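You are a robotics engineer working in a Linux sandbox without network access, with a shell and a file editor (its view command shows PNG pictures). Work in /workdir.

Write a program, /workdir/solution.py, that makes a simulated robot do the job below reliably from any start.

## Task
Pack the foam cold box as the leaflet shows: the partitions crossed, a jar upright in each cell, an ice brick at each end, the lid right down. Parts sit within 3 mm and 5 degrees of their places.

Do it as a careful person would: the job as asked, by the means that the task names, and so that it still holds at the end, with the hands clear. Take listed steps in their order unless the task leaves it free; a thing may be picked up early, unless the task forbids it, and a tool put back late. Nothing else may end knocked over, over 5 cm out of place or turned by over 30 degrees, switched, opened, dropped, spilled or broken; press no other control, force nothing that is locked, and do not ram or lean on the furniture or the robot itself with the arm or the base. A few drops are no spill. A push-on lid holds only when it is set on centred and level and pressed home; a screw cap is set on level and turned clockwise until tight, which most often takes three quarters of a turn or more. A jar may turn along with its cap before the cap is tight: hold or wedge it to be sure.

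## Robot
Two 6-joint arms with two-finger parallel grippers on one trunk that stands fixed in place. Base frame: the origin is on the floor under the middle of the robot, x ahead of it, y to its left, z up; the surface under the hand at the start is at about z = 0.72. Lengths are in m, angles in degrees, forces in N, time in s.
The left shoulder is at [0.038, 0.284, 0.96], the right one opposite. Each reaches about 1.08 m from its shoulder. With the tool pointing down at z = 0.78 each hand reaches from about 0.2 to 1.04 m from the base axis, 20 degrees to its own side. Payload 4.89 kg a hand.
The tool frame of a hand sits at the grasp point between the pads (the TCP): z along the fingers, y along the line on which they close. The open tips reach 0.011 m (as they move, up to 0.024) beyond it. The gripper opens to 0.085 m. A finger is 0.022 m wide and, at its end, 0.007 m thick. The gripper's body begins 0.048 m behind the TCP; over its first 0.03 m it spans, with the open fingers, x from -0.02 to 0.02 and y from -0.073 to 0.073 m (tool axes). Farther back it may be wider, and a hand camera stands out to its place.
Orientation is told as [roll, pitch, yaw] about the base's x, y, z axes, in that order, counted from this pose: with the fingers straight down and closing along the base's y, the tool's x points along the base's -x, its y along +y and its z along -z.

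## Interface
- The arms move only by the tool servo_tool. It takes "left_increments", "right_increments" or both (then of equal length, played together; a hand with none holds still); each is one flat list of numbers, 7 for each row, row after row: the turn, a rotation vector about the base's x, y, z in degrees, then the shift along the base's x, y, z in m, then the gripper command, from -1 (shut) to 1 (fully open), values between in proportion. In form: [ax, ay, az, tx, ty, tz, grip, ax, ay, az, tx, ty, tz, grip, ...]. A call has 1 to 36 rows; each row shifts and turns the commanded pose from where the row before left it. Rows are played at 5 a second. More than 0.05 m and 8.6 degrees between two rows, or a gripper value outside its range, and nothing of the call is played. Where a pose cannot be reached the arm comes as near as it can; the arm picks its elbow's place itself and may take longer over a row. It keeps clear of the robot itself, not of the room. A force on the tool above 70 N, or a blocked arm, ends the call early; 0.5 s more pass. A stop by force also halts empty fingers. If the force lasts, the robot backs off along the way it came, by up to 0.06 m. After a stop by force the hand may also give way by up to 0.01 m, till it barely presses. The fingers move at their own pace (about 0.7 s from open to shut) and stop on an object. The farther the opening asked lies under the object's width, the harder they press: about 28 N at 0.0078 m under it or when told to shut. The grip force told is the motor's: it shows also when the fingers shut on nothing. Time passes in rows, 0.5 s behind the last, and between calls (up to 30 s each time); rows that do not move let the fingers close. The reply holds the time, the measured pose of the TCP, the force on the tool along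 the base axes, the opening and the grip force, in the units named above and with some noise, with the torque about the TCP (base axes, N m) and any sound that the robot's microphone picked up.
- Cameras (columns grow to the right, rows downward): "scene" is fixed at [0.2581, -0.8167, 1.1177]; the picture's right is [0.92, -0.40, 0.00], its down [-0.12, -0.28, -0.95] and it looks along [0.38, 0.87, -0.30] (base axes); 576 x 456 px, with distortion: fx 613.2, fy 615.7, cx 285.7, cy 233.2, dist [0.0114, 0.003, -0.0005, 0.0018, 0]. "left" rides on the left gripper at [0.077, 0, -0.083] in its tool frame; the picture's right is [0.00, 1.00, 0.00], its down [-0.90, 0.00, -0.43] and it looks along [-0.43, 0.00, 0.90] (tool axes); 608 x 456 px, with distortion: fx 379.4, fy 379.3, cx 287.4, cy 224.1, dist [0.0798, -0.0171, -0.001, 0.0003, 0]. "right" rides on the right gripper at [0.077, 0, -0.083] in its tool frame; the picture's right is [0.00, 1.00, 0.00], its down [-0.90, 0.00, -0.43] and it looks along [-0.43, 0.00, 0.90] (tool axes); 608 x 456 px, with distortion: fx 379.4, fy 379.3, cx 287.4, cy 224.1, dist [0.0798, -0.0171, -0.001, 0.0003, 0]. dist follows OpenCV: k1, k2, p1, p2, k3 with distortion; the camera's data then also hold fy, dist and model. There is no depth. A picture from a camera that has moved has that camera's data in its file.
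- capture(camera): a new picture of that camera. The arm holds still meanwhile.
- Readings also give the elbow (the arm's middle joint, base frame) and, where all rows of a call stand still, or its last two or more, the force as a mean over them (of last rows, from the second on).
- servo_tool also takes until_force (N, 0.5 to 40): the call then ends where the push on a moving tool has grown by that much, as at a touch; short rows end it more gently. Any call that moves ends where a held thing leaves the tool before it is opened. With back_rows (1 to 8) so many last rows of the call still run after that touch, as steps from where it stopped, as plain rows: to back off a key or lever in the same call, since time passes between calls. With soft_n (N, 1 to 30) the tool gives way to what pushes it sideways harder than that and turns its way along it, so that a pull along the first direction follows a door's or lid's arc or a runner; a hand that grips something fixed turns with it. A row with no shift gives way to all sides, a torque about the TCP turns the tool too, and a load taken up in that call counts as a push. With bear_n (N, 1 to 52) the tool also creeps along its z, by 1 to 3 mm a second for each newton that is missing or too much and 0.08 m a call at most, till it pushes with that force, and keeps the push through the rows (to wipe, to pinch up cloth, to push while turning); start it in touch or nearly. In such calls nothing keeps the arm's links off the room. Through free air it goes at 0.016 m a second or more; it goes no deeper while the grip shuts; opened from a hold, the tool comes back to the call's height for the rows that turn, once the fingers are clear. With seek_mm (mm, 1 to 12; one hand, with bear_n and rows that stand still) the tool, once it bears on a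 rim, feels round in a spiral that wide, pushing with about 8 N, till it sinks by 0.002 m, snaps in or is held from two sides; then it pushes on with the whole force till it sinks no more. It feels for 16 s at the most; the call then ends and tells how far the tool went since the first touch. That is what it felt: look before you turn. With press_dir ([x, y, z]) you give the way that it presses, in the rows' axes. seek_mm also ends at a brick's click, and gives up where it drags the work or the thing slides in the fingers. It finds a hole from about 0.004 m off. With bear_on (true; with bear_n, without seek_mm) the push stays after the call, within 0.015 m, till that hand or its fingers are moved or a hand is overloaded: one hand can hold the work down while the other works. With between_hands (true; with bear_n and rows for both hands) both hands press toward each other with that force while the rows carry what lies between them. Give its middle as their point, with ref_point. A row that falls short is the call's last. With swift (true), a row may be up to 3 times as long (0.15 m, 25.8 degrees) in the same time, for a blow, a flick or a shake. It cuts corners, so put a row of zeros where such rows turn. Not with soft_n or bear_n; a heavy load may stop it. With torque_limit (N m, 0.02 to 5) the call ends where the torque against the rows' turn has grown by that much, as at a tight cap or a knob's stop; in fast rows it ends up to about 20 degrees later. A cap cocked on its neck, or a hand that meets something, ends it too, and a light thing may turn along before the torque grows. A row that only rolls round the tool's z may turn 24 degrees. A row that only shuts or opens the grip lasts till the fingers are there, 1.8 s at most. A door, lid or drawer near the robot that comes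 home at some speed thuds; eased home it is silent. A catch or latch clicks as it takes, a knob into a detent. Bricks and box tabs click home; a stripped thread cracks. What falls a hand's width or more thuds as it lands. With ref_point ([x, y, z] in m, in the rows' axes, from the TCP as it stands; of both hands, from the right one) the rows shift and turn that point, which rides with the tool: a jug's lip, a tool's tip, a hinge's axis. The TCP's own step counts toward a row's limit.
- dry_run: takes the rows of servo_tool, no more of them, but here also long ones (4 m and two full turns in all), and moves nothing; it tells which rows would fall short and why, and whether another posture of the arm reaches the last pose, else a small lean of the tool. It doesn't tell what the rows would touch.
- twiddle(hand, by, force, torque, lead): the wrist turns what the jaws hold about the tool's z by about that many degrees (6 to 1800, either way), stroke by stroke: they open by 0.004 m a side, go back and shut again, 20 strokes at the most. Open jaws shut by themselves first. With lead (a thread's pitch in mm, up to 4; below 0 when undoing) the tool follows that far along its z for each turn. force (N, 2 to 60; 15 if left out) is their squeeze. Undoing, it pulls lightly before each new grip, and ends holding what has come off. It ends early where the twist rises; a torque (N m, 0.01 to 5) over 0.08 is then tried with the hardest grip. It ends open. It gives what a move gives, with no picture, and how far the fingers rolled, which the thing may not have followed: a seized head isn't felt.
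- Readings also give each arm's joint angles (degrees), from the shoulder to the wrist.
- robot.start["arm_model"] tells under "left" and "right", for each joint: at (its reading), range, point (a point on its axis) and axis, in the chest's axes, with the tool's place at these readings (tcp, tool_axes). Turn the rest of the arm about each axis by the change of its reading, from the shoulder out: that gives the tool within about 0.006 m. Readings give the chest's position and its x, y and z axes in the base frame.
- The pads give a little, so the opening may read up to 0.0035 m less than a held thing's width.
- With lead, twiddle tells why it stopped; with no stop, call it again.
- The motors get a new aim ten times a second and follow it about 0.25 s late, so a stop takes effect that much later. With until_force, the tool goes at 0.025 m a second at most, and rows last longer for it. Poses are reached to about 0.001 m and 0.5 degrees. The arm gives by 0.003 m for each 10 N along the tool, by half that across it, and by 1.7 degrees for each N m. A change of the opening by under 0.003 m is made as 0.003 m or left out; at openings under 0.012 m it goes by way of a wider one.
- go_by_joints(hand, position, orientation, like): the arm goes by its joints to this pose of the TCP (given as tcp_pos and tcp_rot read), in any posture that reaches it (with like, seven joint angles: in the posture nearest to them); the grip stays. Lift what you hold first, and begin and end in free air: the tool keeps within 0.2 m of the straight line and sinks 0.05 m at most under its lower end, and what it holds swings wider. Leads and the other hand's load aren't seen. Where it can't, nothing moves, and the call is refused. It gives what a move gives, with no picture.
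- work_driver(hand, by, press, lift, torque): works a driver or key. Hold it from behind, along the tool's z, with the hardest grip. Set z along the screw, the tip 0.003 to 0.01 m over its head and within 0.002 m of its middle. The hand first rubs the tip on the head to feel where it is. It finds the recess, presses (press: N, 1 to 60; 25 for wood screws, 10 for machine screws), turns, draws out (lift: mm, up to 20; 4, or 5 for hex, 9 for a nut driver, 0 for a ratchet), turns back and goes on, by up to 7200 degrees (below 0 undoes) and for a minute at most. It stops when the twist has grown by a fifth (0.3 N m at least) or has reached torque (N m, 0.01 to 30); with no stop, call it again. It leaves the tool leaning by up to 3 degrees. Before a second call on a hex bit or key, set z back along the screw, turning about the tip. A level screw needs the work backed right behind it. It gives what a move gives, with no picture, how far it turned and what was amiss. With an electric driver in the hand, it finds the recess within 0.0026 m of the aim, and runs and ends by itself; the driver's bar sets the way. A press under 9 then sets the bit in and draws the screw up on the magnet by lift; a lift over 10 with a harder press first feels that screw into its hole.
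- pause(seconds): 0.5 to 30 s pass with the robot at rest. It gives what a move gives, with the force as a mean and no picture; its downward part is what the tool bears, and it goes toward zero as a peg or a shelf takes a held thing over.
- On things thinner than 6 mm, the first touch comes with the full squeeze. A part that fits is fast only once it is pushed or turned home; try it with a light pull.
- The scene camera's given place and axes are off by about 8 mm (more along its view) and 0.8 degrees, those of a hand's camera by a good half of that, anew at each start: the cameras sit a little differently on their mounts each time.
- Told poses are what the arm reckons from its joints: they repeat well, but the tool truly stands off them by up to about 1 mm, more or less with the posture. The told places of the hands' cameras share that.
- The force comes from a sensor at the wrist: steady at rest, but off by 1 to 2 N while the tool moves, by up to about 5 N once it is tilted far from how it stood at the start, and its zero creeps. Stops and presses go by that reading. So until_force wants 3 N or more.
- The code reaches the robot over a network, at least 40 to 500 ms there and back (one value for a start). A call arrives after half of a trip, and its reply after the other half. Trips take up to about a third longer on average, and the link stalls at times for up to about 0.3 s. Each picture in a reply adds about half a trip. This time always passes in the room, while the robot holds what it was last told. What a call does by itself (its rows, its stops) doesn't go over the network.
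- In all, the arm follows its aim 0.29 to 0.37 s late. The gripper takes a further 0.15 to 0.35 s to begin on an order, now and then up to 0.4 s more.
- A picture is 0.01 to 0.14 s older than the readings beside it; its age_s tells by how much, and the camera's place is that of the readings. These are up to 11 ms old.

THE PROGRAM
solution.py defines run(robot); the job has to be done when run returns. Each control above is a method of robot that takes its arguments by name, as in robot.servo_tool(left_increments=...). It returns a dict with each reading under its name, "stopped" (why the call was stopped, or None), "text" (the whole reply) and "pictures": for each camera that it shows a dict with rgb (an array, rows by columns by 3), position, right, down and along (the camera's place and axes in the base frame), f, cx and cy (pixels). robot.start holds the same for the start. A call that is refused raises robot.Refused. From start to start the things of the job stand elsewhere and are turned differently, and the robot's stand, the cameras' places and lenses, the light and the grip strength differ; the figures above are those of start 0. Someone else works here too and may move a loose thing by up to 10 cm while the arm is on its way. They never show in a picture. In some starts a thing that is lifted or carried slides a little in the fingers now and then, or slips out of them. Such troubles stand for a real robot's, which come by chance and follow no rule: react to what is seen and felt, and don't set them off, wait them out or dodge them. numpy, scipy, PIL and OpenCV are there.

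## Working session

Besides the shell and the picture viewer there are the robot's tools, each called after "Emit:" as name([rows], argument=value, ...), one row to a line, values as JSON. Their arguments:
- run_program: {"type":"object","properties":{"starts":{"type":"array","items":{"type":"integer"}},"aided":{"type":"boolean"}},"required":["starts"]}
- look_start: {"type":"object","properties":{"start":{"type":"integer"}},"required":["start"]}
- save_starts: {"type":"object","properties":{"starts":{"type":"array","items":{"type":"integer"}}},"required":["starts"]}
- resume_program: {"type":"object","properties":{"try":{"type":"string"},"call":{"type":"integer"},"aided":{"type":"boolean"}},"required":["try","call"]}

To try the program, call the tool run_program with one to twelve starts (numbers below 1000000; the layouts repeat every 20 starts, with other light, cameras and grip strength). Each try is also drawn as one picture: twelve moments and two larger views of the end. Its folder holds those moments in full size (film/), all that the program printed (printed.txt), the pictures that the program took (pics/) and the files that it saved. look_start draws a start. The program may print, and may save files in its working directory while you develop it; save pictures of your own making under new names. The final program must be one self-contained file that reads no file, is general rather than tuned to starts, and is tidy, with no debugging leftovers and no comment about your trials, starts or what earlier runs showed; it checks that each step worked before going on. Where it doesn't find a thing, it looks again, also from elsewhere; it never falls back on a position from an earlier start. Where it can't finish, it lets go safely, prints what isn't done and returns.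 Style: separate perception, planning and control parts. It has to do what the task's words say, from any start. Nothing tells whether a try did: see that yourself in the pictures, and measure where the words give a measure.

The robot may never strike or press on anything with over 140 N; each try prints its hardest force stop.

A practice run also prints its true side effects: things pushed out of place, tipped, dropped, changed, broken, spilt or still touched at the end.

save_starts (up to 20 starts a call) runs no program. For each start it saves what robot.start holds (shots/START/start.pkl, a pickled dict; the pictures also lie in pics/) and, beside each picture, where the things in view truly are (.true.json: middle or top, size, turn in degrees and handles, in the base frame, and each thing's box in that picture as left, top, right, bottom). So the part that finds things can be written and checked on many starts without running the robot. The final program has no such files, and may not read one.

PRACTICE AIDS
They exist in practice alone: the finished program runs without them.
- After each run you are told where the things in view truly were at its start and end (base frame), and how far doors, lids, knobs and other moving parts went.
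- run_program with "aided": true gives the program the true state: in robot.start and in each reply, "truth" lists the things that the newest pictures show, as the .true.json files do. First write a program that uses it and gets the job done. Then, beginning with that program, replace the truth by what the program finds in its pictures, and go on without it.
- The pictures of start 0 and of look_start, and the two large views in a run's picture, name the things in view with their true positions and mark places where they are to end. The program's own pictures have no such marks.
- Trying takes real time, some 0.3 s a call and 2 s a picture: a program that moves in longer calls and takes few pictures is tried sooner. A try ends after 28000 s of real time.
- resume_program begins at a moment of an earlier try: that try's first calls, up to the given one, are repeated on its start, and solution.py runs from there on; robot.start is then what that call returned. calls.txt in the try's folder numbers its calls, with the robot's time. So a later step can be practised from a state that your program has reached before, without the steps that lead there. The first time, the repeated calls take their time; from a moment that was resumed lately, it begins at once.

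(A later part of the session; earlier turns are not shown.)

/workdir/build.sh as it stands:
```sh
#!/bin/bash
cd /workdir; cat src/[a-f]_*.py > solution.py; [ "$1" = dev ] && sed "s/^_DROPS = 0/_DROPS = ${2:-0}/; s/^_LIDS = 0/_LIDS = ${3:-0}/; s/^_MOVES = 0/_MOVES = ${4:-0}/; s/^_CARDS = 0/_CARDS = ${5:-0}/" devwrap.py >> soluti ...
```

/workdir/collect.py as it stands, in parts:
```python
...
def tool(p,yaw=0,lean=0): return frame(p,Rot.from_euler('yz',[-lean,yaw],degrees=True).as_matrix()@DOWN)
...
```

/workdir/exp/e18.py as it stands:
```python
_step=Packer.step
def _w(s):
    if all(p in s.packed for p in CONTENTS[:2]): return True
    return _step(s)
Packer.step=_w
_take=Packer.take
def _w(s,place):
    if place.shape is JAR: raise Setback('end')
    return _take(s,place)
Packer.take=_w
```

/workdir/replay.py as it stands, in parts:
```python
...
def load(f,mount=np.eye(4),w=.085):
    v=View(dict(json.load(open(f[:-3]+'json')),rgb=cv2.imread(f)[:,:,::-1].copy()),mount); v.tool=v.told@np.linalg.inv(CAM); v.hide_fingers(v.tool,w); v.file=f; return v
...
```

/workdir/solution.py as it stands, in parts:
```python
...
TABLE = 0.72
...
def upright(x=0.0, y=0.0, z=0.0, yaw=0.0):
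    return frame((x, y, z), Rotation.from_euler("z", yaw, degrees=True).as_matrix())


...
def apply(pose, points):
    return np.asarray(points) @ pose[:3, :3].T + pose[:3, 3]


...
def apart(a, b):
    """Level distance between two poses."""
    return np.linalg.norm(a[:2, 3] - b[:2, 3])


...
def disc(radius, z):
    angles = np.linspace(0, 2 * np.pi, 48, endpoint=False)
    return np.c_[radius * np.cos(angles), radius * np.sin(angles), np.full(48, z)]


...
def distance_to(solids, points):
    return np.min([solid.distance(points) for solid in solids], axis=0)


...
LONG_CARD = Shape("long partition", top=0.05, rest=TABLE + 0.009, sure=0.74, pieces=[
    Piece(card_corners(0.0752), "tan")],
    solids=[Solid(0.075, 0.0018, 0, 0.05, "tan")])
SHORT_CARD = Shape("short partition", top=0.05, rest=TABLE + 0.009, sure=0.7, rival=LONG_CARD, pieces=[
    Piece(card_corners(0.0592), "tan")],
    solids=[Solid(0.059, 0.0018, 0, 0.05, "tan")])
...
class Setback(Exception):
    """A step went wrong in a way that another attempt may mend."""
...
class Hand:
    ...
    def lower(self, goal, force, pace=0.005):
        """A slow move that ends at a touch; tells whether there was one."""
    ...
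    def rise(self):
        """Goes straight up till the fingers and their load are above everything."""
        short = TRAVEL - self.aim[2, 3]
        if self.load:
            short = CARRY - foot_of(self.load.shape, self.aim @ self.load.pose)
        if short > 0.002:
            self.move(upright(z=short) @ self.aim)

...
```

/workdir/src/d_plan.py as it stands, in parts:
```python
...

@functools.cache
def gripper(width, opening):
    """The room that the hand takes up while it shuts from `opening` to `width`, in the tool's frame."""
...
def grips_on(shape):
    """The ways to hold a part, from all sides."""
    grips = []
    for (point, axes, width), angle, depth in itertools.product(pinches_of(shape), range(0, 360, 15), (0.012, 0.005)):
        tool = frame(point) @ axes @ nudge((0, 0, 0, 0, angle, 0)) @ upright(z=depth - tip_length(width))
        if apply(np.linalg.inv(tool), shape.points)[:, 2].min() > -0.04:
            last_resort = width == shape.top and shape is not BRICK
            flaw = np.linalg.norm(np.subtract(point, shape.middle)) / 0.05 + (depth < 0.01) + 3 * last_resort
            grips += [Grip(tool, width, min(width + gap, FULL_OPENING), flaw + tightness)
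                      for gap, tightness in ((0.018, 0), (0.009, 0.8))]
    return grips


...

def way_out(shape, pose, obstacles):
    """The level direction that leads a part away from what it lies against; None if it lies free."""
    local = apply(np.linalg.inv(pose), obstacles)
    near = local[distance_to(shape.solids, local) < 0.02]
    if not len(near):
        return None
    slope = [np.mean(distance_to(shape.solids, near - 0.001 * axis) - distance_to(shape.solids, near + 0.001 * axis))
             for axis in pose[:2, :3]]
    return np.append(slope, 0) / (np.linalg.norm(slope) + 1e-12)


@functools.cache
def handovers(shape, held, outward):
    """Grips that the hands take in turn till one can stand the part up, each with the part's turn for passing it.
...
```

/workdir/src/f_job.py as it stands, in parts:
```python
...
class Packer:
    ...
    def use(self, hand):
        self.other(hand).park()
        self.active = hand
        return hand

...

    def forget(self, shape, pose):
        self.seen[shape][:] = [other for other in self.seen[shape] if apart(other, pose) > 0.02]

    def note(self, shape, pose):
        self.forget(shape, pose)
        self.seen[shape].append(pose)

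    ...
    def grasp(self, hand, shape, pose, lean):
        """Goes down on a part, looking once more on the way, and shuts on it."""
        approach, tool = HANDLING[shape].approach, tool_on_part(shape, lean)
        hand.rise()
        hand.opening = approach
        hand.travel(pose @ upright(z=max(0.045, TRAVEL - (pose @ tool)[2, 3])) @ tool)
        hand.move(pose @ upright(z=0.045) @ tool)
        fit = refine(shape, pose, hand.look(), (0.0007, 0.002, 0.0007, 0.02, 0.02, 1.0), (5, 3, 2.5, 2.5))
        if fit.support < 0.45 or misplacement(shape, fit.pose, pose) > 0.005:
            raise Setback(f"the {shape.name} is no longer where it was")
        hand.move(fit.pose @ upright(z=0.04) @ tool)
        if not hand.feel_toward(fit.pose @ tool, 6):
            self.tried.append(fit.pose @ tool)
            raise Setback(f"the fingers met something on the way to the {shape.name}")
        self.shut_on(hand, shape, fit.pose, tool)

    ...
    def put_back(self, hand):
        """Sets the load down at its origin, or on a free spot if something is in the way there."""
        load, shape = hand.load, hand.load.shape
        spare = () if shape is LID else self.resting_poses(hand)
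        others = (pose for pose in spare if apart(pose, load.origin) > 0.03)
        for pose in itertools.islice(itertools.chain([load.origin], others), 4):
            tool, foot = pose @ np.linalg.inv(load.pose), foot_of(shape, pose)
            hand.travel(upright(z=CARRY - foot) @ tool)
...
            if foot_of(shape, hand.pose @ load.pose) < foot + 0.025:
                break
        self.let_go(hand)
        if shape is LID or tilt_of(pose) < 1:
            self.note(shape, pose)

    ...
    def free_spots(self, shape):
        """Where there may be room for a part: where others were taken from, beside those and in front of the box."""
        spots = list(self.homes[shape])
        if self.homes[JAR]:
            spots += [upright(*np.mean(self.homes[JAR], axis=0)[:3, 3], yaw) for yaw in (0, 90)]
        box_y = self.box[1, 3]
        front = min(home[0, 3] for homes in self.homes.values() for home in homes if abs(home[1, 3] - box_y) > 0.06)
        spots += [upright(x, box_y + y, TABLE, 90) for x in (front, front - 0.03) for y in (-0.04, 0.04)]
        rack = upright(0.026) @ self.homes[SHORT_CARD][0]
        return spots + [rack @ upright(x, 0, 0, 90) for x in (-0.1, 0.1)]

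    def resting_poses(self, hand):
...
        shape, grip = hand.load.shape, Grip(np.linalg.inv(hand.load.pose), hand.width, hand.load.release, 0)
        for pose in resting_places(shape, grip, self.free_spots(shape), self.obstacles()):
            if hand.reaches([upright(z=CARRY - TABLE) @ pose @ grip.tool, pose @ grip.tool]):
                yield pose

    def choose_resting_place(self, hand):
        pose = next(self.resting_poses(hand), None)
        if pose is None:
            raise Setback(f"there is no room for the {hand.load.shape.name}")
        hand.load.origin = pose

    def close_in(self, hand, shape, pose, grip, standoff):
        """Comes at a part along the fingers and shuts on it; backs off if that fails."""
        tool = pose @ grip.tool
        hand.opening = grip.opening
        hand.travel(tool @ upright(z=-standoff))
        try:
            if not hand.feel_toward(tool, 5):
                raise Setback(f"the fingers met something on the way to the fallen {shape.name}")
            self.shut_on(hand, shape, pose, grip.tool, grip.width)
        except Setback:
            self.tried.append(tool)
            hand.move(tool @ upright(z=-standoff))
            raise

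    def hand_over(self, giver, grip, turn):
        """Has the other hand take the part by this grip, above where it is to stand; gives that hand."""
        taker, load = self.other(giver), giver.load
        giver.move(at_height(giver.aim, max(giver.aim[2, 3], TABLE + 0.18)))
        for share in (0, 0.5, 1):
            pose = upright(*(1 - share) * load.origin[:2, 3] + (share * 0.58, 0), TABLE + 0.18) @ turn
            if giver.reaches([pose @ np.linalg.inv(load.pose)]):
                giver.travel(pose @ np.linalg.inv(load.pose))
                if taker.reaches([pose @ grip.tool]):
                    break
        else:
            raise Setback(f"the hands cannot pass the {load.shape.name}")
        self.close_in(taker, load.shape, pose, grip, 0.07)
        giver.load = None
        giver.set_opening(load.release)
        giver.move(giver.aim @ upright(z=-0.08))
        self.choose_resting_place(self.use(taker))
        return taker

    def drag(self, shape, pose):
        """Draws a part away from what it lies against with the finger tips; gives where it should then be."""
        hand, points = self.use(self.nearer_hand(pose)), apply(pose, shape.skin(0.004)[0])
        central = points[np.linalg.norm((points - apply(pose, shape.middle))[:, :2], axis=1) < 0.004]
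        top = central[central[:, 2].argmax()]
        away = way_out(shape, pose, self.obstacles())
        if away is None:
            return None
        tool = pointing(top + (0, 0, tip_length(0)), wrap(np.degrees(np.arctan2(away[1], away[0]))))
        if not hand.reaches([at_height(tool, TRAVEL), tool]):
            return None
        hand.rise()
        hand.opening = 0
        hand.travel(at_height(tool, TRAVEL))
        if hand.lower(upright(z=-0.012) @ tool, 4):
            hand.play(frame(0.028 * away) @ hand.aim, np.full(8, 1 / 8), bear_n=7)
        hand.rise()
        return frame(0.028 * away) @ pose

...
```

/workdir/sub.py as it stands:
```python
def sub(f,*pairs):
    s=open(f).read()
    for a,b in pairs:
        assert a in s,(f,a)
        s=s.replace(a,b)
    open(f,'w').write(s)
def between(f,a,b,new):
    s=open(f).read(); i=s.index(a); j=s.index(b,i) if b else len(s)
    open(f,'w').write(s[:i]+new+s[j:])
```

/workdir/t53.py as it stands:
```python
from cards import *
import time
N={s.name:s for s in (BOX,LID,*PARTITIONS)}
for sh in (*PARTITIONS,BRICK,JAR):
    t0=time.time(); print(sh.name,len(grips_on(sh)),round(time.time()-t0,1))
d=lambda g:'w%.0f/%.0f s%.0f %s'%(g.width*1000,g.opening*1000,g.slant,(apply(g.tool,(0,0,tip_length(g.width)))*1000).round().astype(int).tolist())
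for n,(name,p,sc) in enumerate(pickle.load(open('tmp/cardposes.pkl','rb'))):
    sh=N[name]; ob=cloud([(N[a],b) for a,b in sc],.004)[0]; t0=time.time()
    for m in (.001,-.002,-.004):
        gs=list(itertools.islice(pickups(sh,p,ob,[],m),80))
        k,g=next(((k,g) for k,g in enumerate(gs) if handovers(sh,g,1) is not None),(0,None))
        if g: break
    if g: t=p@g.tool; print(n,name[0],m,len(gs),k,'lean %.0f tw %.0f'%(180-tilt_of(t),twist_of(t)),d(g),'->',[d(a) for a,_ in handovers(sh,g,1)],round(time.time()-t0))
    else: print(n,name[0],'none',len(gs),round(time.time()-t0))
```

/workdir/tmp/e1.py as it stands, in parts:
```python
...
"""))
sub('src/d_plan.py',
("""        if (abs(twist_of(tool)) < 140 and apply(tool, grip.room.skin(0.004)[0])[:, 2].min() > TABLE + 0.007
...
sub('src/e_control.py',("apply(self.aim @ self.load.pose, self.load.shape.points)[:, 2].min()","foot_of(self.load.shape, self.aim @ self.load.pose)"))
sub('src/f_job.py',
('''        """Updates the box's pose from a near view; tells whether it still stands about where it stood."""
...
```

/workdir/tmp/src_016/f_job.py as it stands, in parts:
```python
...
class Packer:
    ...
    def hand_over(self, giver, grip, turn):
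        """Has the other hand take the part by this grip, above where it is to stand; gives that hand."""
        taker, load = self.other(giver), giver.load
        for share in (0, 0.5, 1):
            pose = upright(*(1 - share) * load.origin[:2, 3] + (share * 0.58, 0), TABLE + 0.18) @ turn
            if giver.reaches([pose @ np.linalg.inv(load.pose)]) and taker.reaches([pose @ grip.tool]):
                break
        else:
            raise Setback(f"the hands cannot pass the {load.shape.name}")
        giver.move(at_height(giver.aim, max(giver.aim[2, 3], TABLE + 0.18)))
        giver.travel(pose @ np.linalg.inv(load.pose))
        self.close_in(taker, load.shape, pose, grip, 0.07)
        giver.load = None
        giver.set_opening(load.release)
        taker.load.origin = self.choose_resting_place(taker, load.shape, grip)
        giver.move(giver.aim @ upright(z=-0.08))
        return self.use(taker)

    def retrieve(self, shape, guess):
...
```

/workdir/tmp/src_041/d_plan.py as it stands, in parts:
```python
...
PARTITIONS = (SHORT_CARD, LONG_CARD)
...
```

```bash
cd /workdir && PYTHONPATH=. python3 - <<'E'
from sub import *
sub('src/d_plan.py',
('''    """The ways to hold a part, from all sides."""''','''    """The ways to hold a part, from all sides; a partition is held near its border."""'''),
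("        if apply(np.linalg.inv(tool), shape.points)[:, 2].min() > -0.04:\n",
 "        if shape in PARTITIONS and distance_to(shape.solids, tool[:3, 3]) < 0:\n            continue\n        if apply(np.linalg.inv(tool), shape.points)[:, 2].min() > -0.04:\n"))
between('src/d_plan.py','def way_out','@functools.cache\ndef handovers','''def way_out(shape, pose, obstacles):
    """The short level shift that best leads a part away from what it lies against; None if it lies free."""
    def gaps(shift):
        return distance_to(shape.solids, apply(np.linalg.inv(pose), obstacles - shift))

    if gaps(0).min() > 0.03:
        return None
    return min(disc(0.028, 0)[::3], key=lambda shift: np.exp(-gaps(shift) / 0.01).sum())


''')
sub('src/f_job.py',
('''    def forget(self, shape, pose):
        self.seen[shape][:] = [other for other in self.seen[shape] if apart(other, pose) > 0.02]
''','''    def forget(self, pose):
        for poses in self.seen.values():
            poses[:] = [other for other in poses if apart(other, pose) > 0.02]
'''),
("self.forget(shape, pose)","self.forget(pose)"),
("0.028 * away","away"),
("        spots = list(self.homes[shape])\n","        spots = self.homes[shape] + (self.homes[SHORT_CARD] if shape is LONG_CARD else [])\n"),
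("rack = upright(0.026)","rack = upright(0.012)"),
("            hand.lower(upright(z=-0.005 if shape in PARTITIONS else TABLE - 0.006 - foot) @ tool, 5)\n",
 "            ground = min(foot, shape.rest) if shape in PARTITIONS else TABLE\n            hand.lower(upright(z=ground - 0.006 - foot) @ tool, 5)\n"),
('''        hand.rise()
        self.choose_resting_place(hand)
        for passing in handovers(shape, grip, hand.outward) or []:
            hand = self.hand_over(hand, *passing)
''','''        hand.rise()
        for passing in handovers(shape, grip, hand.outward) or []:
            hand.load.origin = next(self.resting_poses(hand), hand.load.origin)
            hand = self.hand_over(hand, *passing)
        spot = next(self.resting_poses(hand), None)
        if spot is None:
            raise Setback(f"there is no room for the {shape.name}")
        hand.load.origin = spot
'''.replace('spot','resting')),
('''        self.choose_resting_place(self.use(taker))
        return taker
''','''        return self.use(taker)
'''))
between('src/f_job.py','    def choose_resting_place','    def close_in','')
E
grep -n "def stand_up" -A24 src/f_job.py; OMP_NUM_THREADS=1 python3 t53.py | cut -c1-130; ./build.sh dev 0 0 0 3 && cat exp/e18.py >> solution.py && python3 -c "import solution"; awk 'length>120' src/*.py
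```

```text
488:    def stand_up(self, shape, pose):
489-        """Picks up a part that lies at `pose` and stands it on a free spot; tells whether it could be got at."""
490-        hand, grip = self.choose_pickup(shape, pose)
491-        if hand is None and pose is not None and self.loose(pose @ frame(shape.middle)):
492-            pose = self.examine(shape, self.drag(shape, pose))
493-            hand, grip = self.choose_pickup(shape, pose)
494-        if hand is None:
495-            return False
496-        tool = pose @ grip.tool
497-        self.close_in(hand, shape, pose, grip, max(0.05, (tool[2, 3] - TRAVEL) / tool[2, 2]))
498-        hand.rise()
499-        for passing in handovers(shape, grip, hand.outward) or []:
500-            hand.load.origin = next(self.resting_poses(hand), hand.load.origin)
501-            hand = self.hand_over(hand, *passing)
502-        resting = next(self.resting_poses(hand), None)
503-        if resting is None:
504-            raise Setback(f"there is no room for the {shape.name}")
505-        hand.load.origin = resting
506-        self.put_back(hand)
507-        return True
508-
509-    def empty_out(self, views):
510-        """Takes out a part that has fallen into the box or against it; tells whether there was one."""
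511-        for shape in (BRICK, JAR, LONG_CARD, SHORT_CARD):
512-            if self.homes[shape] and any(place.shape is shape and place not in self.packed for place in CONTENTS):
short partition 2600 0.2
long partition 2392 0.2
ice brick 4200 0.2
jar 9360 0.2
0 l 0.001 80 0 lean 1 tw 88 w4/22 s0 [45, 0, 31] -> [] 1
1 l 0.001 80 0 lean 4 tw -89 w4/22 s0 [0, 0, 31] -> [] 0
2 l 0.001 80 0 lean 0 tw 89 w4/22 s0 [0, 0, 31] -> [] 0
3 s 0.001 80 0 lean 1 tw 72 w4/22 s0 [-17, 0, 31] -> [] 0
4 l 0.001 80 1 lean 5 tw 98 w50/68 s90 [6, -10, 25] -> ['w4/22 s0 [68, 0, 31]'] 1
5 s 0.001 80 0 lean 3 tw 8 w4/22 s30 [-6, 0, 33] -> [] 0
6 l 0.001 80 0 lean 0 tw -90 w4/22 s0 [0, 0, 31] -> [] 0
7 l 0.001 80 1 lean 2 tw 100 w50/68 s90 [6, -10, 25] -> ['w4/22 s0 [68, 0, 31]'] 0
8 s 0.001 54 0 lean 12 tw -5 w50/68 s90 [29, -12, 25] -> ['w4/22 s0 [-52, 0, 31]'] 1
9 l 0.001 80 0 lean 19 tw 83 w4/22 s0 [0, 0, 31] -> [] 0
10 s 0.001 80 0 lean 32 tw -6 w4/22 s30 [6, 0, 33] -> [] 0
11 l 0.001 80 1 lean 6 tw 93 w50/68 s90 [3, -12, 25] -> ['w4/22 s0 [45, 0, 31]'] 1
12 s 0.001 80 0 lean 29 tw 36 w4/22 s180 [0, 0, 19] -> ['w4/22 s75 [-41, 0, 22]', 'w4/22 s0 [0, 0, 31]'] 1
13 l none 0 2
14 s 0.001 80 0 lean 7 tw 20 w50/68 s90 [3, -12, 25] -> ['w4/22 s0 [52, 0, 31]'] 1
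15 l 0.001 80 0 lean 1 tw 90 w4/22 s0 [0, 0, 31] -> [] 0
16 l none 0 2
17 s 0.001 80 0 lean 1 tw 78 w4/22 s0 [0, 0, 31] -> [] 0
18 s 0.001 56 0 lean 22 tw 68 w50/68 s90 [-6, 10, 25] -> ['w4/22 s0 [-52, 0, 31]'] 1
19 l 0.001 80 0 lean 7 tw -85 w4/22 s15 [-3, 0, 31] -> [] 0
20 s none 0 0
21 l -0.002 14 1 lean 6 tw -101 w50/68 s90 [-16, -5, 25] -> ['w4/22 s0 [45, 0, 31]'] 1
22 s 0.001 80 0 lean 22 tw 85 w50/68 s90 [0, 12, 25] -> ['w4/22 s0 [-52, 0, 31]'] 0
23 s 0.001 52 3 lean 19 tw -120 w50/68 s90 [25, 5, 25] -> ['w4/22 s0 [-17, 0, 31]'] 0
24 l none 0 1
2086 solution.py
```

```bash
cd /workdir && cat build.sh && wc -l src/*.py && tail -30 solution.py
```

```text
#!/bin/bash
cd /workdir; cat src/[a-f]_*.py > solution.py; [ "$1" = dev ] && sed "s/^_DROPS = 0/_DROPS = ${2:-0}/; s/^_LIDS = 0/_LIDS = ${3:-0}/; s/^_MOVES = 0/_MOVES = ${4:-0}/; s/^_CARDS = 0/_CARDS = ${5:-0}/" devwrap.py >> solution.py; python3 -c "import solution"; wc -l solution.py
   91 src/a_geometry.py
  165 src/b_shapes.py
  561 src/c_vision.py
  260 src/d_plan.py
  193 src/e_control.py
  653 src/f_job.py
 1923 total
            elif out.max() > -.008: continue
            gap = clearance(shape, dst, pts); H = HANDLING[shape]
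            if gap > .002 and clearance(gripper(H.widths[0], H.release), dst @ tool_on_part(shape, 0), pts) > .001 and (shape is LID or gap < .01 or _rng.random() < .05):
                best = dst; break
        if best is None: return
    tool = tool_on_part(shape, 0)
    if not hand.reaches([at_height(src, CARRY) @ tool, at_height(dst, CARRY) @ tool]): return
    _ev('PRINT Setback-mover', shape.name, (1000 * (dst - src)[:3, 3]).round(), round(wrap(yaw_of(dst) - yaw_of(src))), 'gap %.3f' % (want if 'want' in dir() else gap))
    _grasp(s, hand, shape, src, 0)
    if shape is LID: s.shift(hand, dst)
    else:
        tool = np.linalg.inv(hand.load.pose); hand.travel(at_height(dst, CARRY) @ tool); hand.lower(upright(z=-.005) @ dst @ tool, 5); s.let_go(hand)
    hand.rise()
def _w(s, hand, shape, pose, lean):
    _moved[shape] += 1; tag = _stack()
    if _MOVES and 'move_lid' not in tag:
        if (shape is LONG_CARD and _moved[shape] == 1) or (shape is JAR and _moved[shape] in (1, 3)) or (shape is BRICK and _moved[shape] == 1) or (shape is LID and 'close_box' in tag and not _moved['lid']):
            _moved['lid'] += shape is LID; _mover(s, hand, shape, pose)
    return _grasp(s, hand, shape, pose, lean)
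Packer.grasp = _w
_step=Packer.step
def _w(s):
    if all(p in s.packed for p in CONTENTS[:2]): return True
    return _step(s)
Packer.step=_w
_take=Packer.take
def _w(s,place):
    if place.shape is JAR: raise Setback('end')
    return _take(s,place)
Packer.take=_w
```

```bash
cd /workdir && cat src/f_job.py
```

```text
# ============================================================================
# The job.
# ============================================================================

STANDING = np.array([0.006, 0.006, 0.0015, 0.1, 0.1, 4.0])
TRACKING = np.array([0.002, 0.002, 0.0005, 0.1, 0.1, 1.0])


class Packer:
    def __init__(self, robot):
        self.hands = [Hand(robot, "left"), Hand(robot, "right")]
        self.active = self.hands[0]
        self.box = None
        self.packed = {}    # place: pose in the box's frame
        self.filled = set()     # places where a part was let go
        self.undone = list(CONTENTS)
        self.seen = {shape: [] for shape in HANDLING}
        self.homes = {shape: [] for shape in HANDLING}  # where parts were taken from
        self.tried = []     # tool poses from which a part could not be taken
        self.clutter = np.zeros((0, 3))     # what else stands round the fallen part that was examined last
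        self.lid_home = None    # where the lid lay when it was first taken
        self.sweep = [(hand, np.array([x, y * hand.outward, TABLE + 0.06])) for x, y in SWEEP for hand in self.hands]

    def other(self, hand):
        return self.hands[hand is self.hands[0]]

    def use(self, hand):
        self.other(hand).park()
        self.active = hand
        return hand

    def nearer_hand(self, pose):
        return self.hands[int(pose[1, 3] < self.box[1, 3])]

    # ---- The box

    def without_contents(self, view):
        view = view.without_parts()
        for place, pose in self.packed.items():
            if place.shape not in PARTITIONS:
                points = apply(pose, place.shape.points)
                points[:, 2] = np.maximum(points[:, 2], BOX.top)
                view.hide(apply(self.box, points), margin=2)
        return view

    def box_guesses(self, hand):
        if self.box is not None:
            yield self.box
        for point in sorted((point for owner, point in self.sweep if owner is hand), key=lambda point: abs(point[1])):
            fits = detect(BOX, hand.look_from(viewpoint(point, 0.42)), point, 0.28, leeway=FREE, most=4)
            yield from (facing(on_table(fit.pose), 90) for fit in fits[:2] if fit.support > 0.4)

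    def find_box(self, hand):
        """Measures the box from above, searching for it if need be; gives the view and the fit."""
        options = {} if hand.calibrated else dict(leeway=FREE, rises=np.arange(-0.016, 0.017, 0.004), wide=False)
        for guess in self.box_guesses(hand):
            for _ in range(3):
                view = hand.look_from(box_viewpoint(guess, *OVERHEAD_VIEW))
                fit = spot(BOX, view.without_parts(), guess, **options)
                if fit is None:
                    break
                settled, guess = misplacement(BOX, fit.pose, guess) < 0.02, on_table(fit.pose)
                if settled:
                    self.box = guess
                    return view, fit
        raise Setback("the box is not to be seen")

    def calibrate(self, hand):
        """Finds how the hand's camera truly sits, from views of the box."""
        hand.mount = np.eye(4)
        views, fits = ([item] for item in self.find_box(hand))
        hand.mount, box, misfit = calibrate(views, fits)
        for station in ALL_ROUND_VIEWS:
            view = hand.look_from(box_viewpoint(box, *station))
            fit = spot(BOX, view, box, FREE, rises=(-0.003, 0, 0.003), wide=False)
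            if fit:
                views.append(view)
                fits.append(fit)
                hand.mount, box, misfit = calibrate(views, fits)
        if len(views) > 4 and misfit > 0.6:
            all_but_one = itertools.combinations(zip(views, fits), len(views) - 1)
            hand.mount, box, misfit = min((calibrate(*zip(*kept)) for kept in all_but_one), key=lambda found: found[2])
        if len(views) < 4 or misfit > 1.2:
            raise Setback(f"the {hand.side} camera's views of the box disagree")
        self.box, hand.calibrated = box, True

    def track_box(self, hand, view):
        """Updates the box's pose from a near view, else from above; tells whether it still stands where it stood."""
        before = self.box
        fit = spot(SHADED_BOX, self.without_contents(view), before, TRACKING, wide=False)
        if fit is None or misplacement(BOX, fit.pose, before) > 0.005:
            self.find_box(hand)
            return misplacement(BOX, self.box, before) < 0.002
        self.box = on_table(fit.pose)
        return True

    def look_into_box(self, hand):
        """Inspects the box from above and aslant, and from all round if a part in it is missed; gives the views."""
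        above, _ = self.find_box(hand)
        views = [(above, self.box)]
        for stations in (INSPECTION_VIEWS, ALL_ROUND_VIEWS):
            for station in stations:
                view = hand.look_from(box_viewpoint(self.box, *station))
                fit = spot(BOX, view.without_parts(), self.box, TRACKING, wide=False)
                if fit:
                    views.append((view, levelled(fit.pose)))
            if len(views) < 2:
                raise Setback("the box does not stay in its place")
            self.inspect(views)
            if self.filled <= set(self.packed):
                break
        return [view for view, _ in views[:3]]

    def inspect(self, views):
        """Notes what stands in the box and which places are not yet right, from views with the box's pose in each."""
        for place in reversed(CONTENTS):
            grooved = place.shape in PARTITIONS
            if grooved and any(other.shape is JAR for other in self.packed):
                break
            fits = [(box, fit_packed(place.shape, view, box @ place.pose, play=0 if grooved else 0.012))
                    for view, box in views]
            pose = consensus(place.shape, [relative(box, fit.pose) for box, fit in fits if fit])
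            self.packed.pop(place, None)
            if pose is not None:
                self.packed[place] = pose
        self.undone = [place for place in CONTENTS if place not in self.packed
                       or misplacement(place.shape, self.packed[place], place.pose) > HANDLING[place.shape].tolerance]

    # ---- Finding and taking a part

    def loose(self, pose):
        return not inside(self.box, pose)

    def survey(self, hand, point):
        """Notes anew which parts stand round this point; gives the view."""
        view = self.use(hand).look_from(viewpoint(point, 0.42))
        for shape, poses in self.seen.items():
            poses[:] = [pose for pose in poses if apart(pose, frame(point)) > 0.14]
            if any(place.shape is shape and place not in self.packed for place in CONTENTS + [LID_PLACE]):
                for fit in detect(shape, view, point, 0.28, leeway=STANDING):
                    if (self.loose(fit.pose) and convincing(shape, fit, view)
                            and all(apart(fit.pose, pose) > 0.02 for pose in poses)):
                        poses.append(at_height(levelled(fit.pose), shape.rest))
        return view

    def noted(self, shape):
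        """Gives out the noted poses of such parts, the nearest to the box first."""
        poses = self.seen[shape]
        poses.sort(key=lambda pose: apart(pose, self.box))
        while poses:
            yield poses.pop(0)

    def sightings(self, shape):
        """Where such a part may be: first as last seen, then from new looks all over the table."""
        yield from self.noted(shape)
        stops = self.sweep
        if self.homes[shape]:
            stops = sorted(stops, key=lambda stop: np.linalg.norm(stop[1] - self.homes[shape][-1][:3, 3]))
        for hand, point in stops:
            view = self.survey(hand, point)
            yield from self.noted(shape)
            self.seek_fallen(shape, view, point)
            yield from self.noted(shape)

    def seek_fallen(self, shape, view, point):
        """Notes a lid that lies askew in this view, or stands up another part that lies there."""
        if shape is LID:
            pose = find_lid([view], upright(*point), 0.28)
            if pose is not None:
                self.note(LID, pose)
        elif self.homes[JAR if shape is BRICK else shape]:
            for guess in self.fallen_in(shape, view, point):
                if self.stand_up(shape, self.examine(shape, guess)):
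                    break

    def forget(self, pose):
        for poses in self.seen.values():
            poses[:] = [other for other in poses if apart(other, pose) > 0.02]

    def note(self, shape, pose):
        self.forget(pose)
        self.seen[shape].append(pose)

    def measure(self, hand, shape, guess):
        """A part's pose from close by, following it if it is not quite at `guess`; None if it isn't seen."""
        handling = HANDLING[shape]
        for _ in range(3):
            yaw = 0 if shape.round else wrap(yaw_of(guess) - handling.look_turn)
            station = top_of(shape, guess), handling.distance, yaw
            if shape is LID:
                pose = find_lid([hand.look_from(viewpoint(*station, lean)) for lean in (0, -28)], guess, 0.16)
            else:
                fit = spot(shape, hand.look_from(viewpoint(*station, 10)), guess, STANDING, wanted=self.loose)
                pose = fit and levelled(fit.pose)
            if pose is None:
                return None
            if misplacement(shape, pose, guess) < 0.015:
                return upright(*pose[:3, 3]) if shape.round else facing(pose, 15)
            guess = pose
        return None

    def target(self, place, yaw):
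        """A place's pose now, turned the way that suits a hand which comes with this yaw."""
        return facing(self.box @ place.pose, np.clip(yaw, -20, 20))

    def choose_lean(self, hand, place, pose):
        target = self.target(place, yaw_of(pose))
        for lean in (0, 10, -10, 18, -18, 26, -26):
            tool = tool_on_part(place.shape, lean)
            if hand.reaches([at_height(pose, CARRY) @ tool, at_height(target, CARRY) @ tool, target @ tool]):
                return lean
        return None

    def grasp(self, hand, shape, pose, lean):
        """Goes down on a part, looking once more on the way, and shuts on it."""
        approach, tool = HANDLING[shape].approach, tool_on_part(shape, lean)
        hand.rise()
        hand.opening = approach
        hand.travel(pose @ upright(z=max(0.045, TRAVEL - (pose @ tool)[2, 3])) @ tool)
        hand.move(pose @ upright(z=0.045) @ tool)
        fit = refine(shape, pose, hand.look(), (0.0007, 0.002, 0.0007, 0.02, 0.02, 1.0), (5, 3, 2.5, 2.5))
        if fit.support < 0.45 or misplacement(shape, fit.pose, pose) > 0.005:
            raise Setback(f"the {shape.name} is no longer where it was")
        hand.move(fit.pose @ upright(z=0.04) @ tool)
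        if not hand.feel_toward(fit.pose @ tool, 6):
            self.tried.append(fit.pose @ tool)
            raise Setback(f"the fingers met something on the way to the {shape.name}")
        self.shut_on(hand, shape, fit.pose, tool)

    def shut_on(self, hand, shape, pose, tool, width=None):
        """Shuts on a part from the tool pose `tool` in its frame, across its usual width or the one given."""
        opening, handling = hand.opening, HANDLING[shape]
        widths = (max(width - 0.005, 0.001), width + 0.004) if width else handling.widths
        for _ in range(2):
            hand.set_opening(0)
            if hand.holds(*widths):
                held = np.linalg.inv(tool)
                held[[0, 2], 3] = relative(hand.pose, pose)[[0, 2], 3]
                hand.load = Load(shape, held, pose, opening if width else handling.release)
                return
            hand.set_opening(opening)
        raise Setback(f"the fingers did not get hold of the {shape.name}")

    def make_way(self, hand, shape, pose):
        """The pose by which a standing part can be taken past its neighbours; None if it had to be shifted first."""
        for look_again in (False, True):
            if look_again:
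                self.survey(hand, top_of(shape, pose))
            self.forget(pose)
            free = unhindered(shape, pose, cloud(self.scene(), 0.004)[0], self.tried)
            if free is not None:
                return free
        if shape in PARTITIONS and not self.homes[shape]:
            self.move_lid_from(hand, shape, pose)
            return pose
        self.stand_up(shape, self.examine(shape, pose))
        return None

    def take(self, place):
        """Finds a part for this place and lifts it; gives the hand that has it."""
        shape = place.shape
        for guess in self.sightings(shape):
            hand = self.use(self.nearer_hand(guess))
            pose = self.measure(hand, shape, guess)
            if pose is not None and shape is not LID:
                pose = self.make_way(hand, shape, pose)
            lean = None if pose is None else self.choose_lean(hand, place, pose)
            if lean is not None:
                self.note(shape, pose)
                self.grasp(hand, shape, pose, lean)
                self.homes[shape] = [home for home in self.homes[shape] if apart(home, pose) > 0.03] + [pose]
                hand.rise()
                self.forget(pose)
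                return hand
        raise Setback(f"no {shape.name} is to be seen within reach")

    # ---- Packing

    def let_go(self, hand):
        """Opens the fingers. A jar's cap may cling to a pad: a fresh grip lower down frees it."""
        load, hand.load = hand.load, None
        pose, gap = hand.pose @ load.pose, hand.pose[:3, 1] * (load.release - hand.width) / 2
        hand.set_opening(load.release)
        for _ in range(2):
            if load.shape is JAR and clings(JAR, hand.look(), pose, gap):
                hand.lower(upright(z=-0.002) @ hand.aim, 8)
                hand.set_opening(0)
                hand.set_opening(load.release)
            else:
                break

    def put_back(self, hand):
        """Sets the load down at its origin, or on a free spot if something is in the way there."""
        load, shape = hand.load, hand.load.shape
        spare = () if shape is LID else self.resting_poses(hand)
        others = (pose for pose in spare if apart(pose, load.origin) > 0.03)
        for pose in itertools.islice(itertools.chain([load.origin], others), 4):
            tool, foot = pose @ np.linalg.inv(load.pose), foot_of(shape, pose)
            hand.travel(upright(z=CARRY - foot) @ tool)
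            ground = min(foot, shape.rest) if shape in PARTITIONS else TABLE
            hand.lower(upright(z=ground - 0.006 - foot) @ tool, 5)
            if foot_of(shape, hand.pose @ load.pose) < foot + 0.025:
                break
        self.let_go(hand)
        if shape is LID or tilt_of(pose) < 1:
            self.note(shape, pose)

    def shift(self, hand, target):
        """Lifts the load just clear and sets it down at a pose close by."""
        tool = np.linalg.inv(hand.load.pose)
< truncated lines 313-344 >
...d = hand.lower if shape in PARTITIONS else hand.set_down
            touched = descend(tool_for(TABLE + FLOOR - 0.006, shift), 6)
            excess = (hand.pose @ load.pose)[2, 3] - TABLE - FLOOR
            if touched and excess < 0.022:
                self.filled.add(place)
                self.let_go(hand)
                if shape in PARTITIONS and excess > 0.002:
                    if not self.push_home(hand, shape, self.target(place, taken_at), hand.lean, (8, 16)):
                        raise Setback(f"the {shape.name} is not right down")
                return
        raise Setback(f"the {shape.name} does not go in")

    def reseat(self, hand, place):
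        """Shifts a part that stands in its cell, but not in the middle of it."""
        shape = place.shape
        target = self.target(place, 0)
        pose = facing(self.box @ self.packed[place], yaw_of(target))
        tool = tool_on_part(shape, self.choose_lean(hand, place, pose) or 0)
        hand.rise()
        hand.opening = HANDLING[shape].release
        hand.travel(at_height(pose @ tool, TRAVEL))
        if hand.lower(pose @ tool, 5):
            hand.move(upright(z=0.001) @ hand.aim)
        self.shut_on(hand, shape, pose, tool)
        self.shift(hand, target)

    # ---- A part that has fallen over

    def scene(self):
        return [(BOX, self.box), *[(place.shape, self.box @ pose) for place, pose in self.packed.items()],
                *[(shape, pose) for shape, poses in self.seen.items() for pose in poses]]

    def obstacles(self):
        return np.vstack([cloud(self.scene(), 0.004)[0], self.clutter])

    def fallen_in(self, shape, view, point):
        """Where such parts seem to lie in this view; one that has already been reached for in vain comes last."""
        found = []
        for _ in range(2):
            scene = self.scene() + [(shape, pose) for pose in found]
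            guess = fit_fallen(shape, [view], scene, upright(*point), 0.22, 0.28, loose=True)
            if guess is None:
                break
            found.append(guess)
        middle = frame(shape.middle)
        return sorted(found, key=lambda pose: sum(apart(pose @ middle, tool) < 0.06 for tool in self.tried))

    def examine(self, shape, guess):
        """The pose of a part seen lying at about `guess`, from three sides; None if there is none."""
        for _ in range(2):
            if guess is None:
                break
            hand, centre = self.use(self.nearer_hand(guess)), apply(guess, shape.middle)
            views = [hand.look_from(viewpoint(centre, *station)) for station in FALLEN_VIEWS]
            guess = fit_fallen(shape, views, self.scene(), upright(*centre), 0.05, 0.05, self.loose(upright(*centre)))
            if guess is not None and np.linalg.norm(apply(guess, shape.middle) - centre) < 0.05:
                pose = sharpen(shape, guess, views)
                self.clutter = find_clutter(views, self.scene() + [(shape, pose)], centre)
                return pose
        return None

    def choose_pickup(self, shape, pose):
        """A hand and its grip: if possible one from which the part can be stood up, else any that shifts it."""
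        if pose is None:
            return None, None
        near = self.nearer_hand(pose)
        for margin in (0.001, -0.004 if shape in PARTITIONS else -0.002):
            grips = list(itertools.islice(pickups(shape, pose, self.obstacles(), self.tried, margin), 80))
            for hand, choosy in ((near, True), (self.other(near), True), (near, False)):
                usable = (grip for grip in grips if not choosy or handovers(shape, grip, hand.outward) is not None)
                for grip in itertools.islice(usable, 8):
                    if self.use(hand).reaches([upright(z=0.12) @ pose @ grip.tool, pose @ grip.tool]):
                        return hand, grip
        return None, None

    def free_spots(self, shape):
        """Where there may be room for a part: where others were taken from, beside those and in front of the box."""
        spots = self.homes[shape] + (self.homes[SHORT_CARD] if shape is LONG_CARD else [])
        if self.homes[JAR]:
            spots += [upright(*np.mean(self.homes[JAR], axis=0)[:3, 3], yaw) for yaw in (0, 90)]
        box_y = self.box[1, 3]
        front = min(home[0, 3] for homes in self.homes.values() for home in homes if abs(home[1, 3] - box_y) > 0.06)
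        spots += [upright(x, box_y + y, TABLE, 90) for x in (front, front - 0.03) for y in (-0.04, 0.04)]
        rack = upright(0.012) @ self.homes[SHORT_CARD][0]
        return spots + [rack @ upright(x, 0, 0, 90) for x in (-0.1, 0.1)]

    def resting_poses(self, hand):
        """Where the hand can set its load down, the best first."""
        shape, grip = hand.load.shape, Grip(np.linalg.inv(hand.load.pose), hand.width, hand.load.release, 0)
        for pose in resting_places(shape, grip, self.free_spots(shape), self.obstacles()):
            if hand.reaches([upright(z=CARRY - TABLE) @ pose @ grip.tool, pose @ grip.tool]):
                yield pose

    def close_in(self, hand, shape, pose, grip, standoff):
        """Comes at a part along the fingers and shuts on it; backs off if that fails."""
        tool = pose @ grip.tool
        hand.opening = grip.opening
        hand.travel(tool @ upright(z=-standoff))
        try:
            if not hand.feel_toward(tool, 5):
                raise Setback(f"the fingers met something on the way to the fallen {shape.name}")
            self.shut_on(hand, shape, pose, grip.tool, grip.width)
        except Setback:
            self.tried.append(tool)
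            hand.move(tool @ upright(z=-standoff))
            raise

    def hand_over(self, giver, grip, turn):
        """Has the other hand take the part by this grip, above where it is to stand; gives that hand."""
        taker, load = self.other(giver), giver.load
        giver.move(at_height(giver.aim, max(giver.aim[2, 3], TABLE + 0.18)))
        for share in (0, 0.5, 1):
            pose = upright(*(1 - share) * load.origin[:2, 3] + (share * 0.58, 0), TABLE + 0.18) @ turn
            if giver.reaches([pose @ np.linalg.inv(load.pose)]):
                giver.travel(pose @ np.linalg.inv(load.pose))
                if taker.reaches([pose @ grip.tool]):
                    break
        else:
            raise Setback(f"the hands cannot pass the {load.shape.name}")
        self.close_in(taker, load.shape, pose, grip, 0.07)
        giver.load = None
        giver.set_opening(load.release)
        giver.move(giver.aim @ upright(z=-0.08))
        return self.use(taker)

    def drag(self, shape, pose):
        """Draws a part away from what it lies against with the finger tips; gives where it should then be."""
        hand, points = self.use(self.nearer_hand(pose)), apply(pose, shape.skin(0.004)[0])
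        central = points[np.linalg.norm((points - apply(pose, shape.middle))[:, :2], axis=1) < 0.004]
        top = central[central[:, 2].argmax()]
        away = way_out(shape, pose, self.obstacles())
        if away is None:
            return None
        tool = pointing(top + (0, 0, tip_length(0)), wrap(np.degrees(np.arctan2(away[1], away[0]))))
        if not hand.reaches([at_height(tool, TRAVEL), tool]):
            return None
        hand.rise()
        hand.opening = 0
        hand.travel(at_height(tool, TRAVEL))
        if hand.lower(upright(z=-0.012) @ tool, 4):
            hand.play(frame(away) @ hand.aim, np.full(8, 1 / 8), bear_n=7)
        hand.rise()
        return frame(away) @ pose

    def stand_up(self, shape, pose):
        """Picks up a part that lies at `pose` and stands it on a free spot; tells whether it could be got at."""
        hand, grip = self.choose_pickup(shape, pose)
        if hand is None and pose is not None and self.loose(pose @ frame(shape.middle)):
            pose = self.examine(shape, self.drag(shape, pose))
            hand, grip = self.choose_pickup(shape, pose)
        if hand is None:
            return False
        tool = pose @ grip.tool
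        self.close_in(hand, shape, pose, grip, max(0.05, (tool[2, 3] - TRAVEL) / tool[2, 2]))
        hand.rise()
        for passing in handovers(shape, grip, hand.outward) or []:
            hand.load.origin = next(self.resting_poses(hand), hand.load.origin)
            hand = self.hand_over(hand, *passing)
        resting = next(self.resting_poses(hand), None)
        if resting is None:
            raise Setback(f"there is no room for the {shape.name}")
        hand.load.origin = resting
        self.put_back(hand)
        return True

    def empty_out(self, views):
        """Takes out a part that has fallen into the box or against it; tells whether there was one."""
        for shape in (BRICK, JAR, LONG_CARD, SHORT_CARD):
            if self.homes[shape] and any(place.shape is shape and place not in self.packed for place in CONTENTS):
                guess = fit_fallen(shape, views, self.scene(), self.box, 0.13, 0.085, loose=False)
                near = guess is not None and inside(self.box, guess @ frame(shape.middle), 0.02)
                pose = self.examine(shape, guess) if near else None
                if pose is not None:
                    if not self.stand_up(shape, pose):
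                        raise Setback(f"the fallen {shape.name} cannot be got at")
                    return True
        return False

    # ---- The lid

    def locate_lid(self, hand):
        for guess in self.sightings(LID):
            pose = self.measure(self.use(hand), LID, guess)
            if pose is not None:
                self.seen[LID][:] = [pose]
                return pose
        return None

    def move_lid_from(self, hand, shape, pose):
        """Draws the lid back a little if it lies too close beside this partition for the fingers."""
        lid = self.locate_lid(hand)
        lacking = 0 if lid is None else 0.034 - clearance(LID, lid, apply(pose, shape.skin(0.004)[0]))
        if lacking > 0.008:
            target = frame(pose[:3, 1] * np.sign(relative(pose, lid)[1, 3]) * lacking) @ lid
            self.grasp(hand, LID, lid, self.choose_lean(hand, LID_PLACE, lid) or 0)
            self.shift(hand, target)
            self.seen[LID][:] = [target]
        self.use(hand)

    def box_unmoved(self, hand):
        """Has the free hand look at the box under the hovering lid."""
        watcher = self.other(hand)
        view = watcher.look_from(viewpoint(top_of(BOX, self.box), 0.42, wrap(yaw_of(self.box), 90 * hand.outward), 35))
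        view.hide(apply(hand.pose @ hand.load.pose, LID.points))
        fit = refine(BOX, self.box, self.without_contents(view), TRACKING, (5, 3, 2.5, 2.5))
        return fit.weakest > 0.4 and misplacement(BOX, fit.pose, self.box) < 0.005

    @staticmethod
    def seat_lid(hand, tool):
        """The grip squashes the lid, so it is let spring back just above its seat and then centred by loose fingers."""
        hand.lower(upright(z=0.009) @ tool, 4, pace=0.0025)
        hand.load = None
        hand.set_opening(0.052)
        hand.lower(upright(z=0.004) @ tool, 5)
        hand.set_opening(0.028)
        hand.set_opening(HANDLING[LID].release)

    def close_box(self):
        """Sets the lid on and presses it home."""
        if self.active is not self.hands[0]:
            self.find_box(self.use(self.hands[0]))
        hand = self.take(LID_PLACE)
        origin = hand.load.origin
        if self.lid_home is None:
            self.lid_home = origin
        tool = np.linalg.inv(hand.load.pose)
        beside = upright(min(origin[0, 3], self.box[0, 3]), origin[1, 3], CARRY, yaw_of(origin))
        for _ in range(3):
            hand.travel(beside @ tool)
            target = self.target(LID_PLACE, yaw_of(origin))
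            hand.travel(at_height(target, CARRY + 0.04) @ tool)
            if self.box_unmoved(hand):
                break
            hand.travel(beside @ tool)
            self.find_box(self.other(hand))
            self.other(hand).park()
        else:
            raise Setback("the box does not stay in its place")
        hand.move(at_height(target, CARRY) @ tool)
        self.seat_lid(hand, target @ tool)
        if not self.push_home(hand, LID, target, hand.lean, (25, 40)):
            raise Setback("the lid is not right down")
        seen = self.measure(hand, LID, target)
        if seen is not None and (tilt_of(seen) > 3 or abs(seen[2, 3] - target[2, 3]) > 0.005):
            raise Setback("the lid sits askew")

    def clear_box(self):
        """Takes a lid that has come to lie on or against the box back to where it lay at first."""
        hand = self.nearer_hand(self.lid_home)
        pose = self.locate_lid(hand)
        if pose is None or apart(pose, self.lid_home) < 0.03:
            return
        if clearance(LID, pose, cloud([(BOX, self.box)], 0.004)[0]) < 0.03:
            self.grasp(hand, LID, pose, self.choose_lean(hand, LID_PLACE, pose) or 0)
            self.seen[LID].clear()
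            hand.load.origin = facing(self.lid_home, np.clip(yaw_of(pose), -20, 20))
            self.put_back(hand)

    # ---- The whole

    def step(self):
        """Looks at how things stand and does the next thing; tells whether that finished the job."""
        for hand in reversed(self.hands):
            if not hand.calibrated:
                self.calibrate(self.use(hand))
        if self.lid_home is not None:
            self.clear_box()
        if self.empty_out(self.look_into_box(self.use(self.active))):
            return False
        if not self.undone:
            self.close_box()
            return True
        place = self.undone[0]
        if place in self.packed:
            self.reseat(self.active, place)
        else:
            self.insert(self.take(place), place)
        return False

    def make_safe(self, withdraw):
        """Sets down whatever is held and withdraws the hands."""
        for hand in self.hands:
            for _ in range(3):
                try:
                    if hand.load:
                        self.use(hand)
                        self.put_back(hand)
                    withdraw(hand)
                    break
                except Setback as setback:
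                    print(f"Setback: {setback}.")

    def run(self):
        setbacks, done = Counter(), False
        for _ in range(40):
            try:
                done = self.step()
            except Setback as setback:
                print(f"Setback: {setback}.")
                setbacks[str(setback)] += 1
                self.make_safe(Hand.rise)
            if done or any(count > (1 if "to be seen" in text else 6) for text, count in setbacks.items()):
                break
        self.make_safe(Hand.park)
        missing = ", ".join(place.shape.name for place in self.undone + [LID_PLACE])
        print("Done: the box is packed and the lid is right down." if done else f"Not in place: {missing}.")


def run(robot):
    Packer(robot).run()
```

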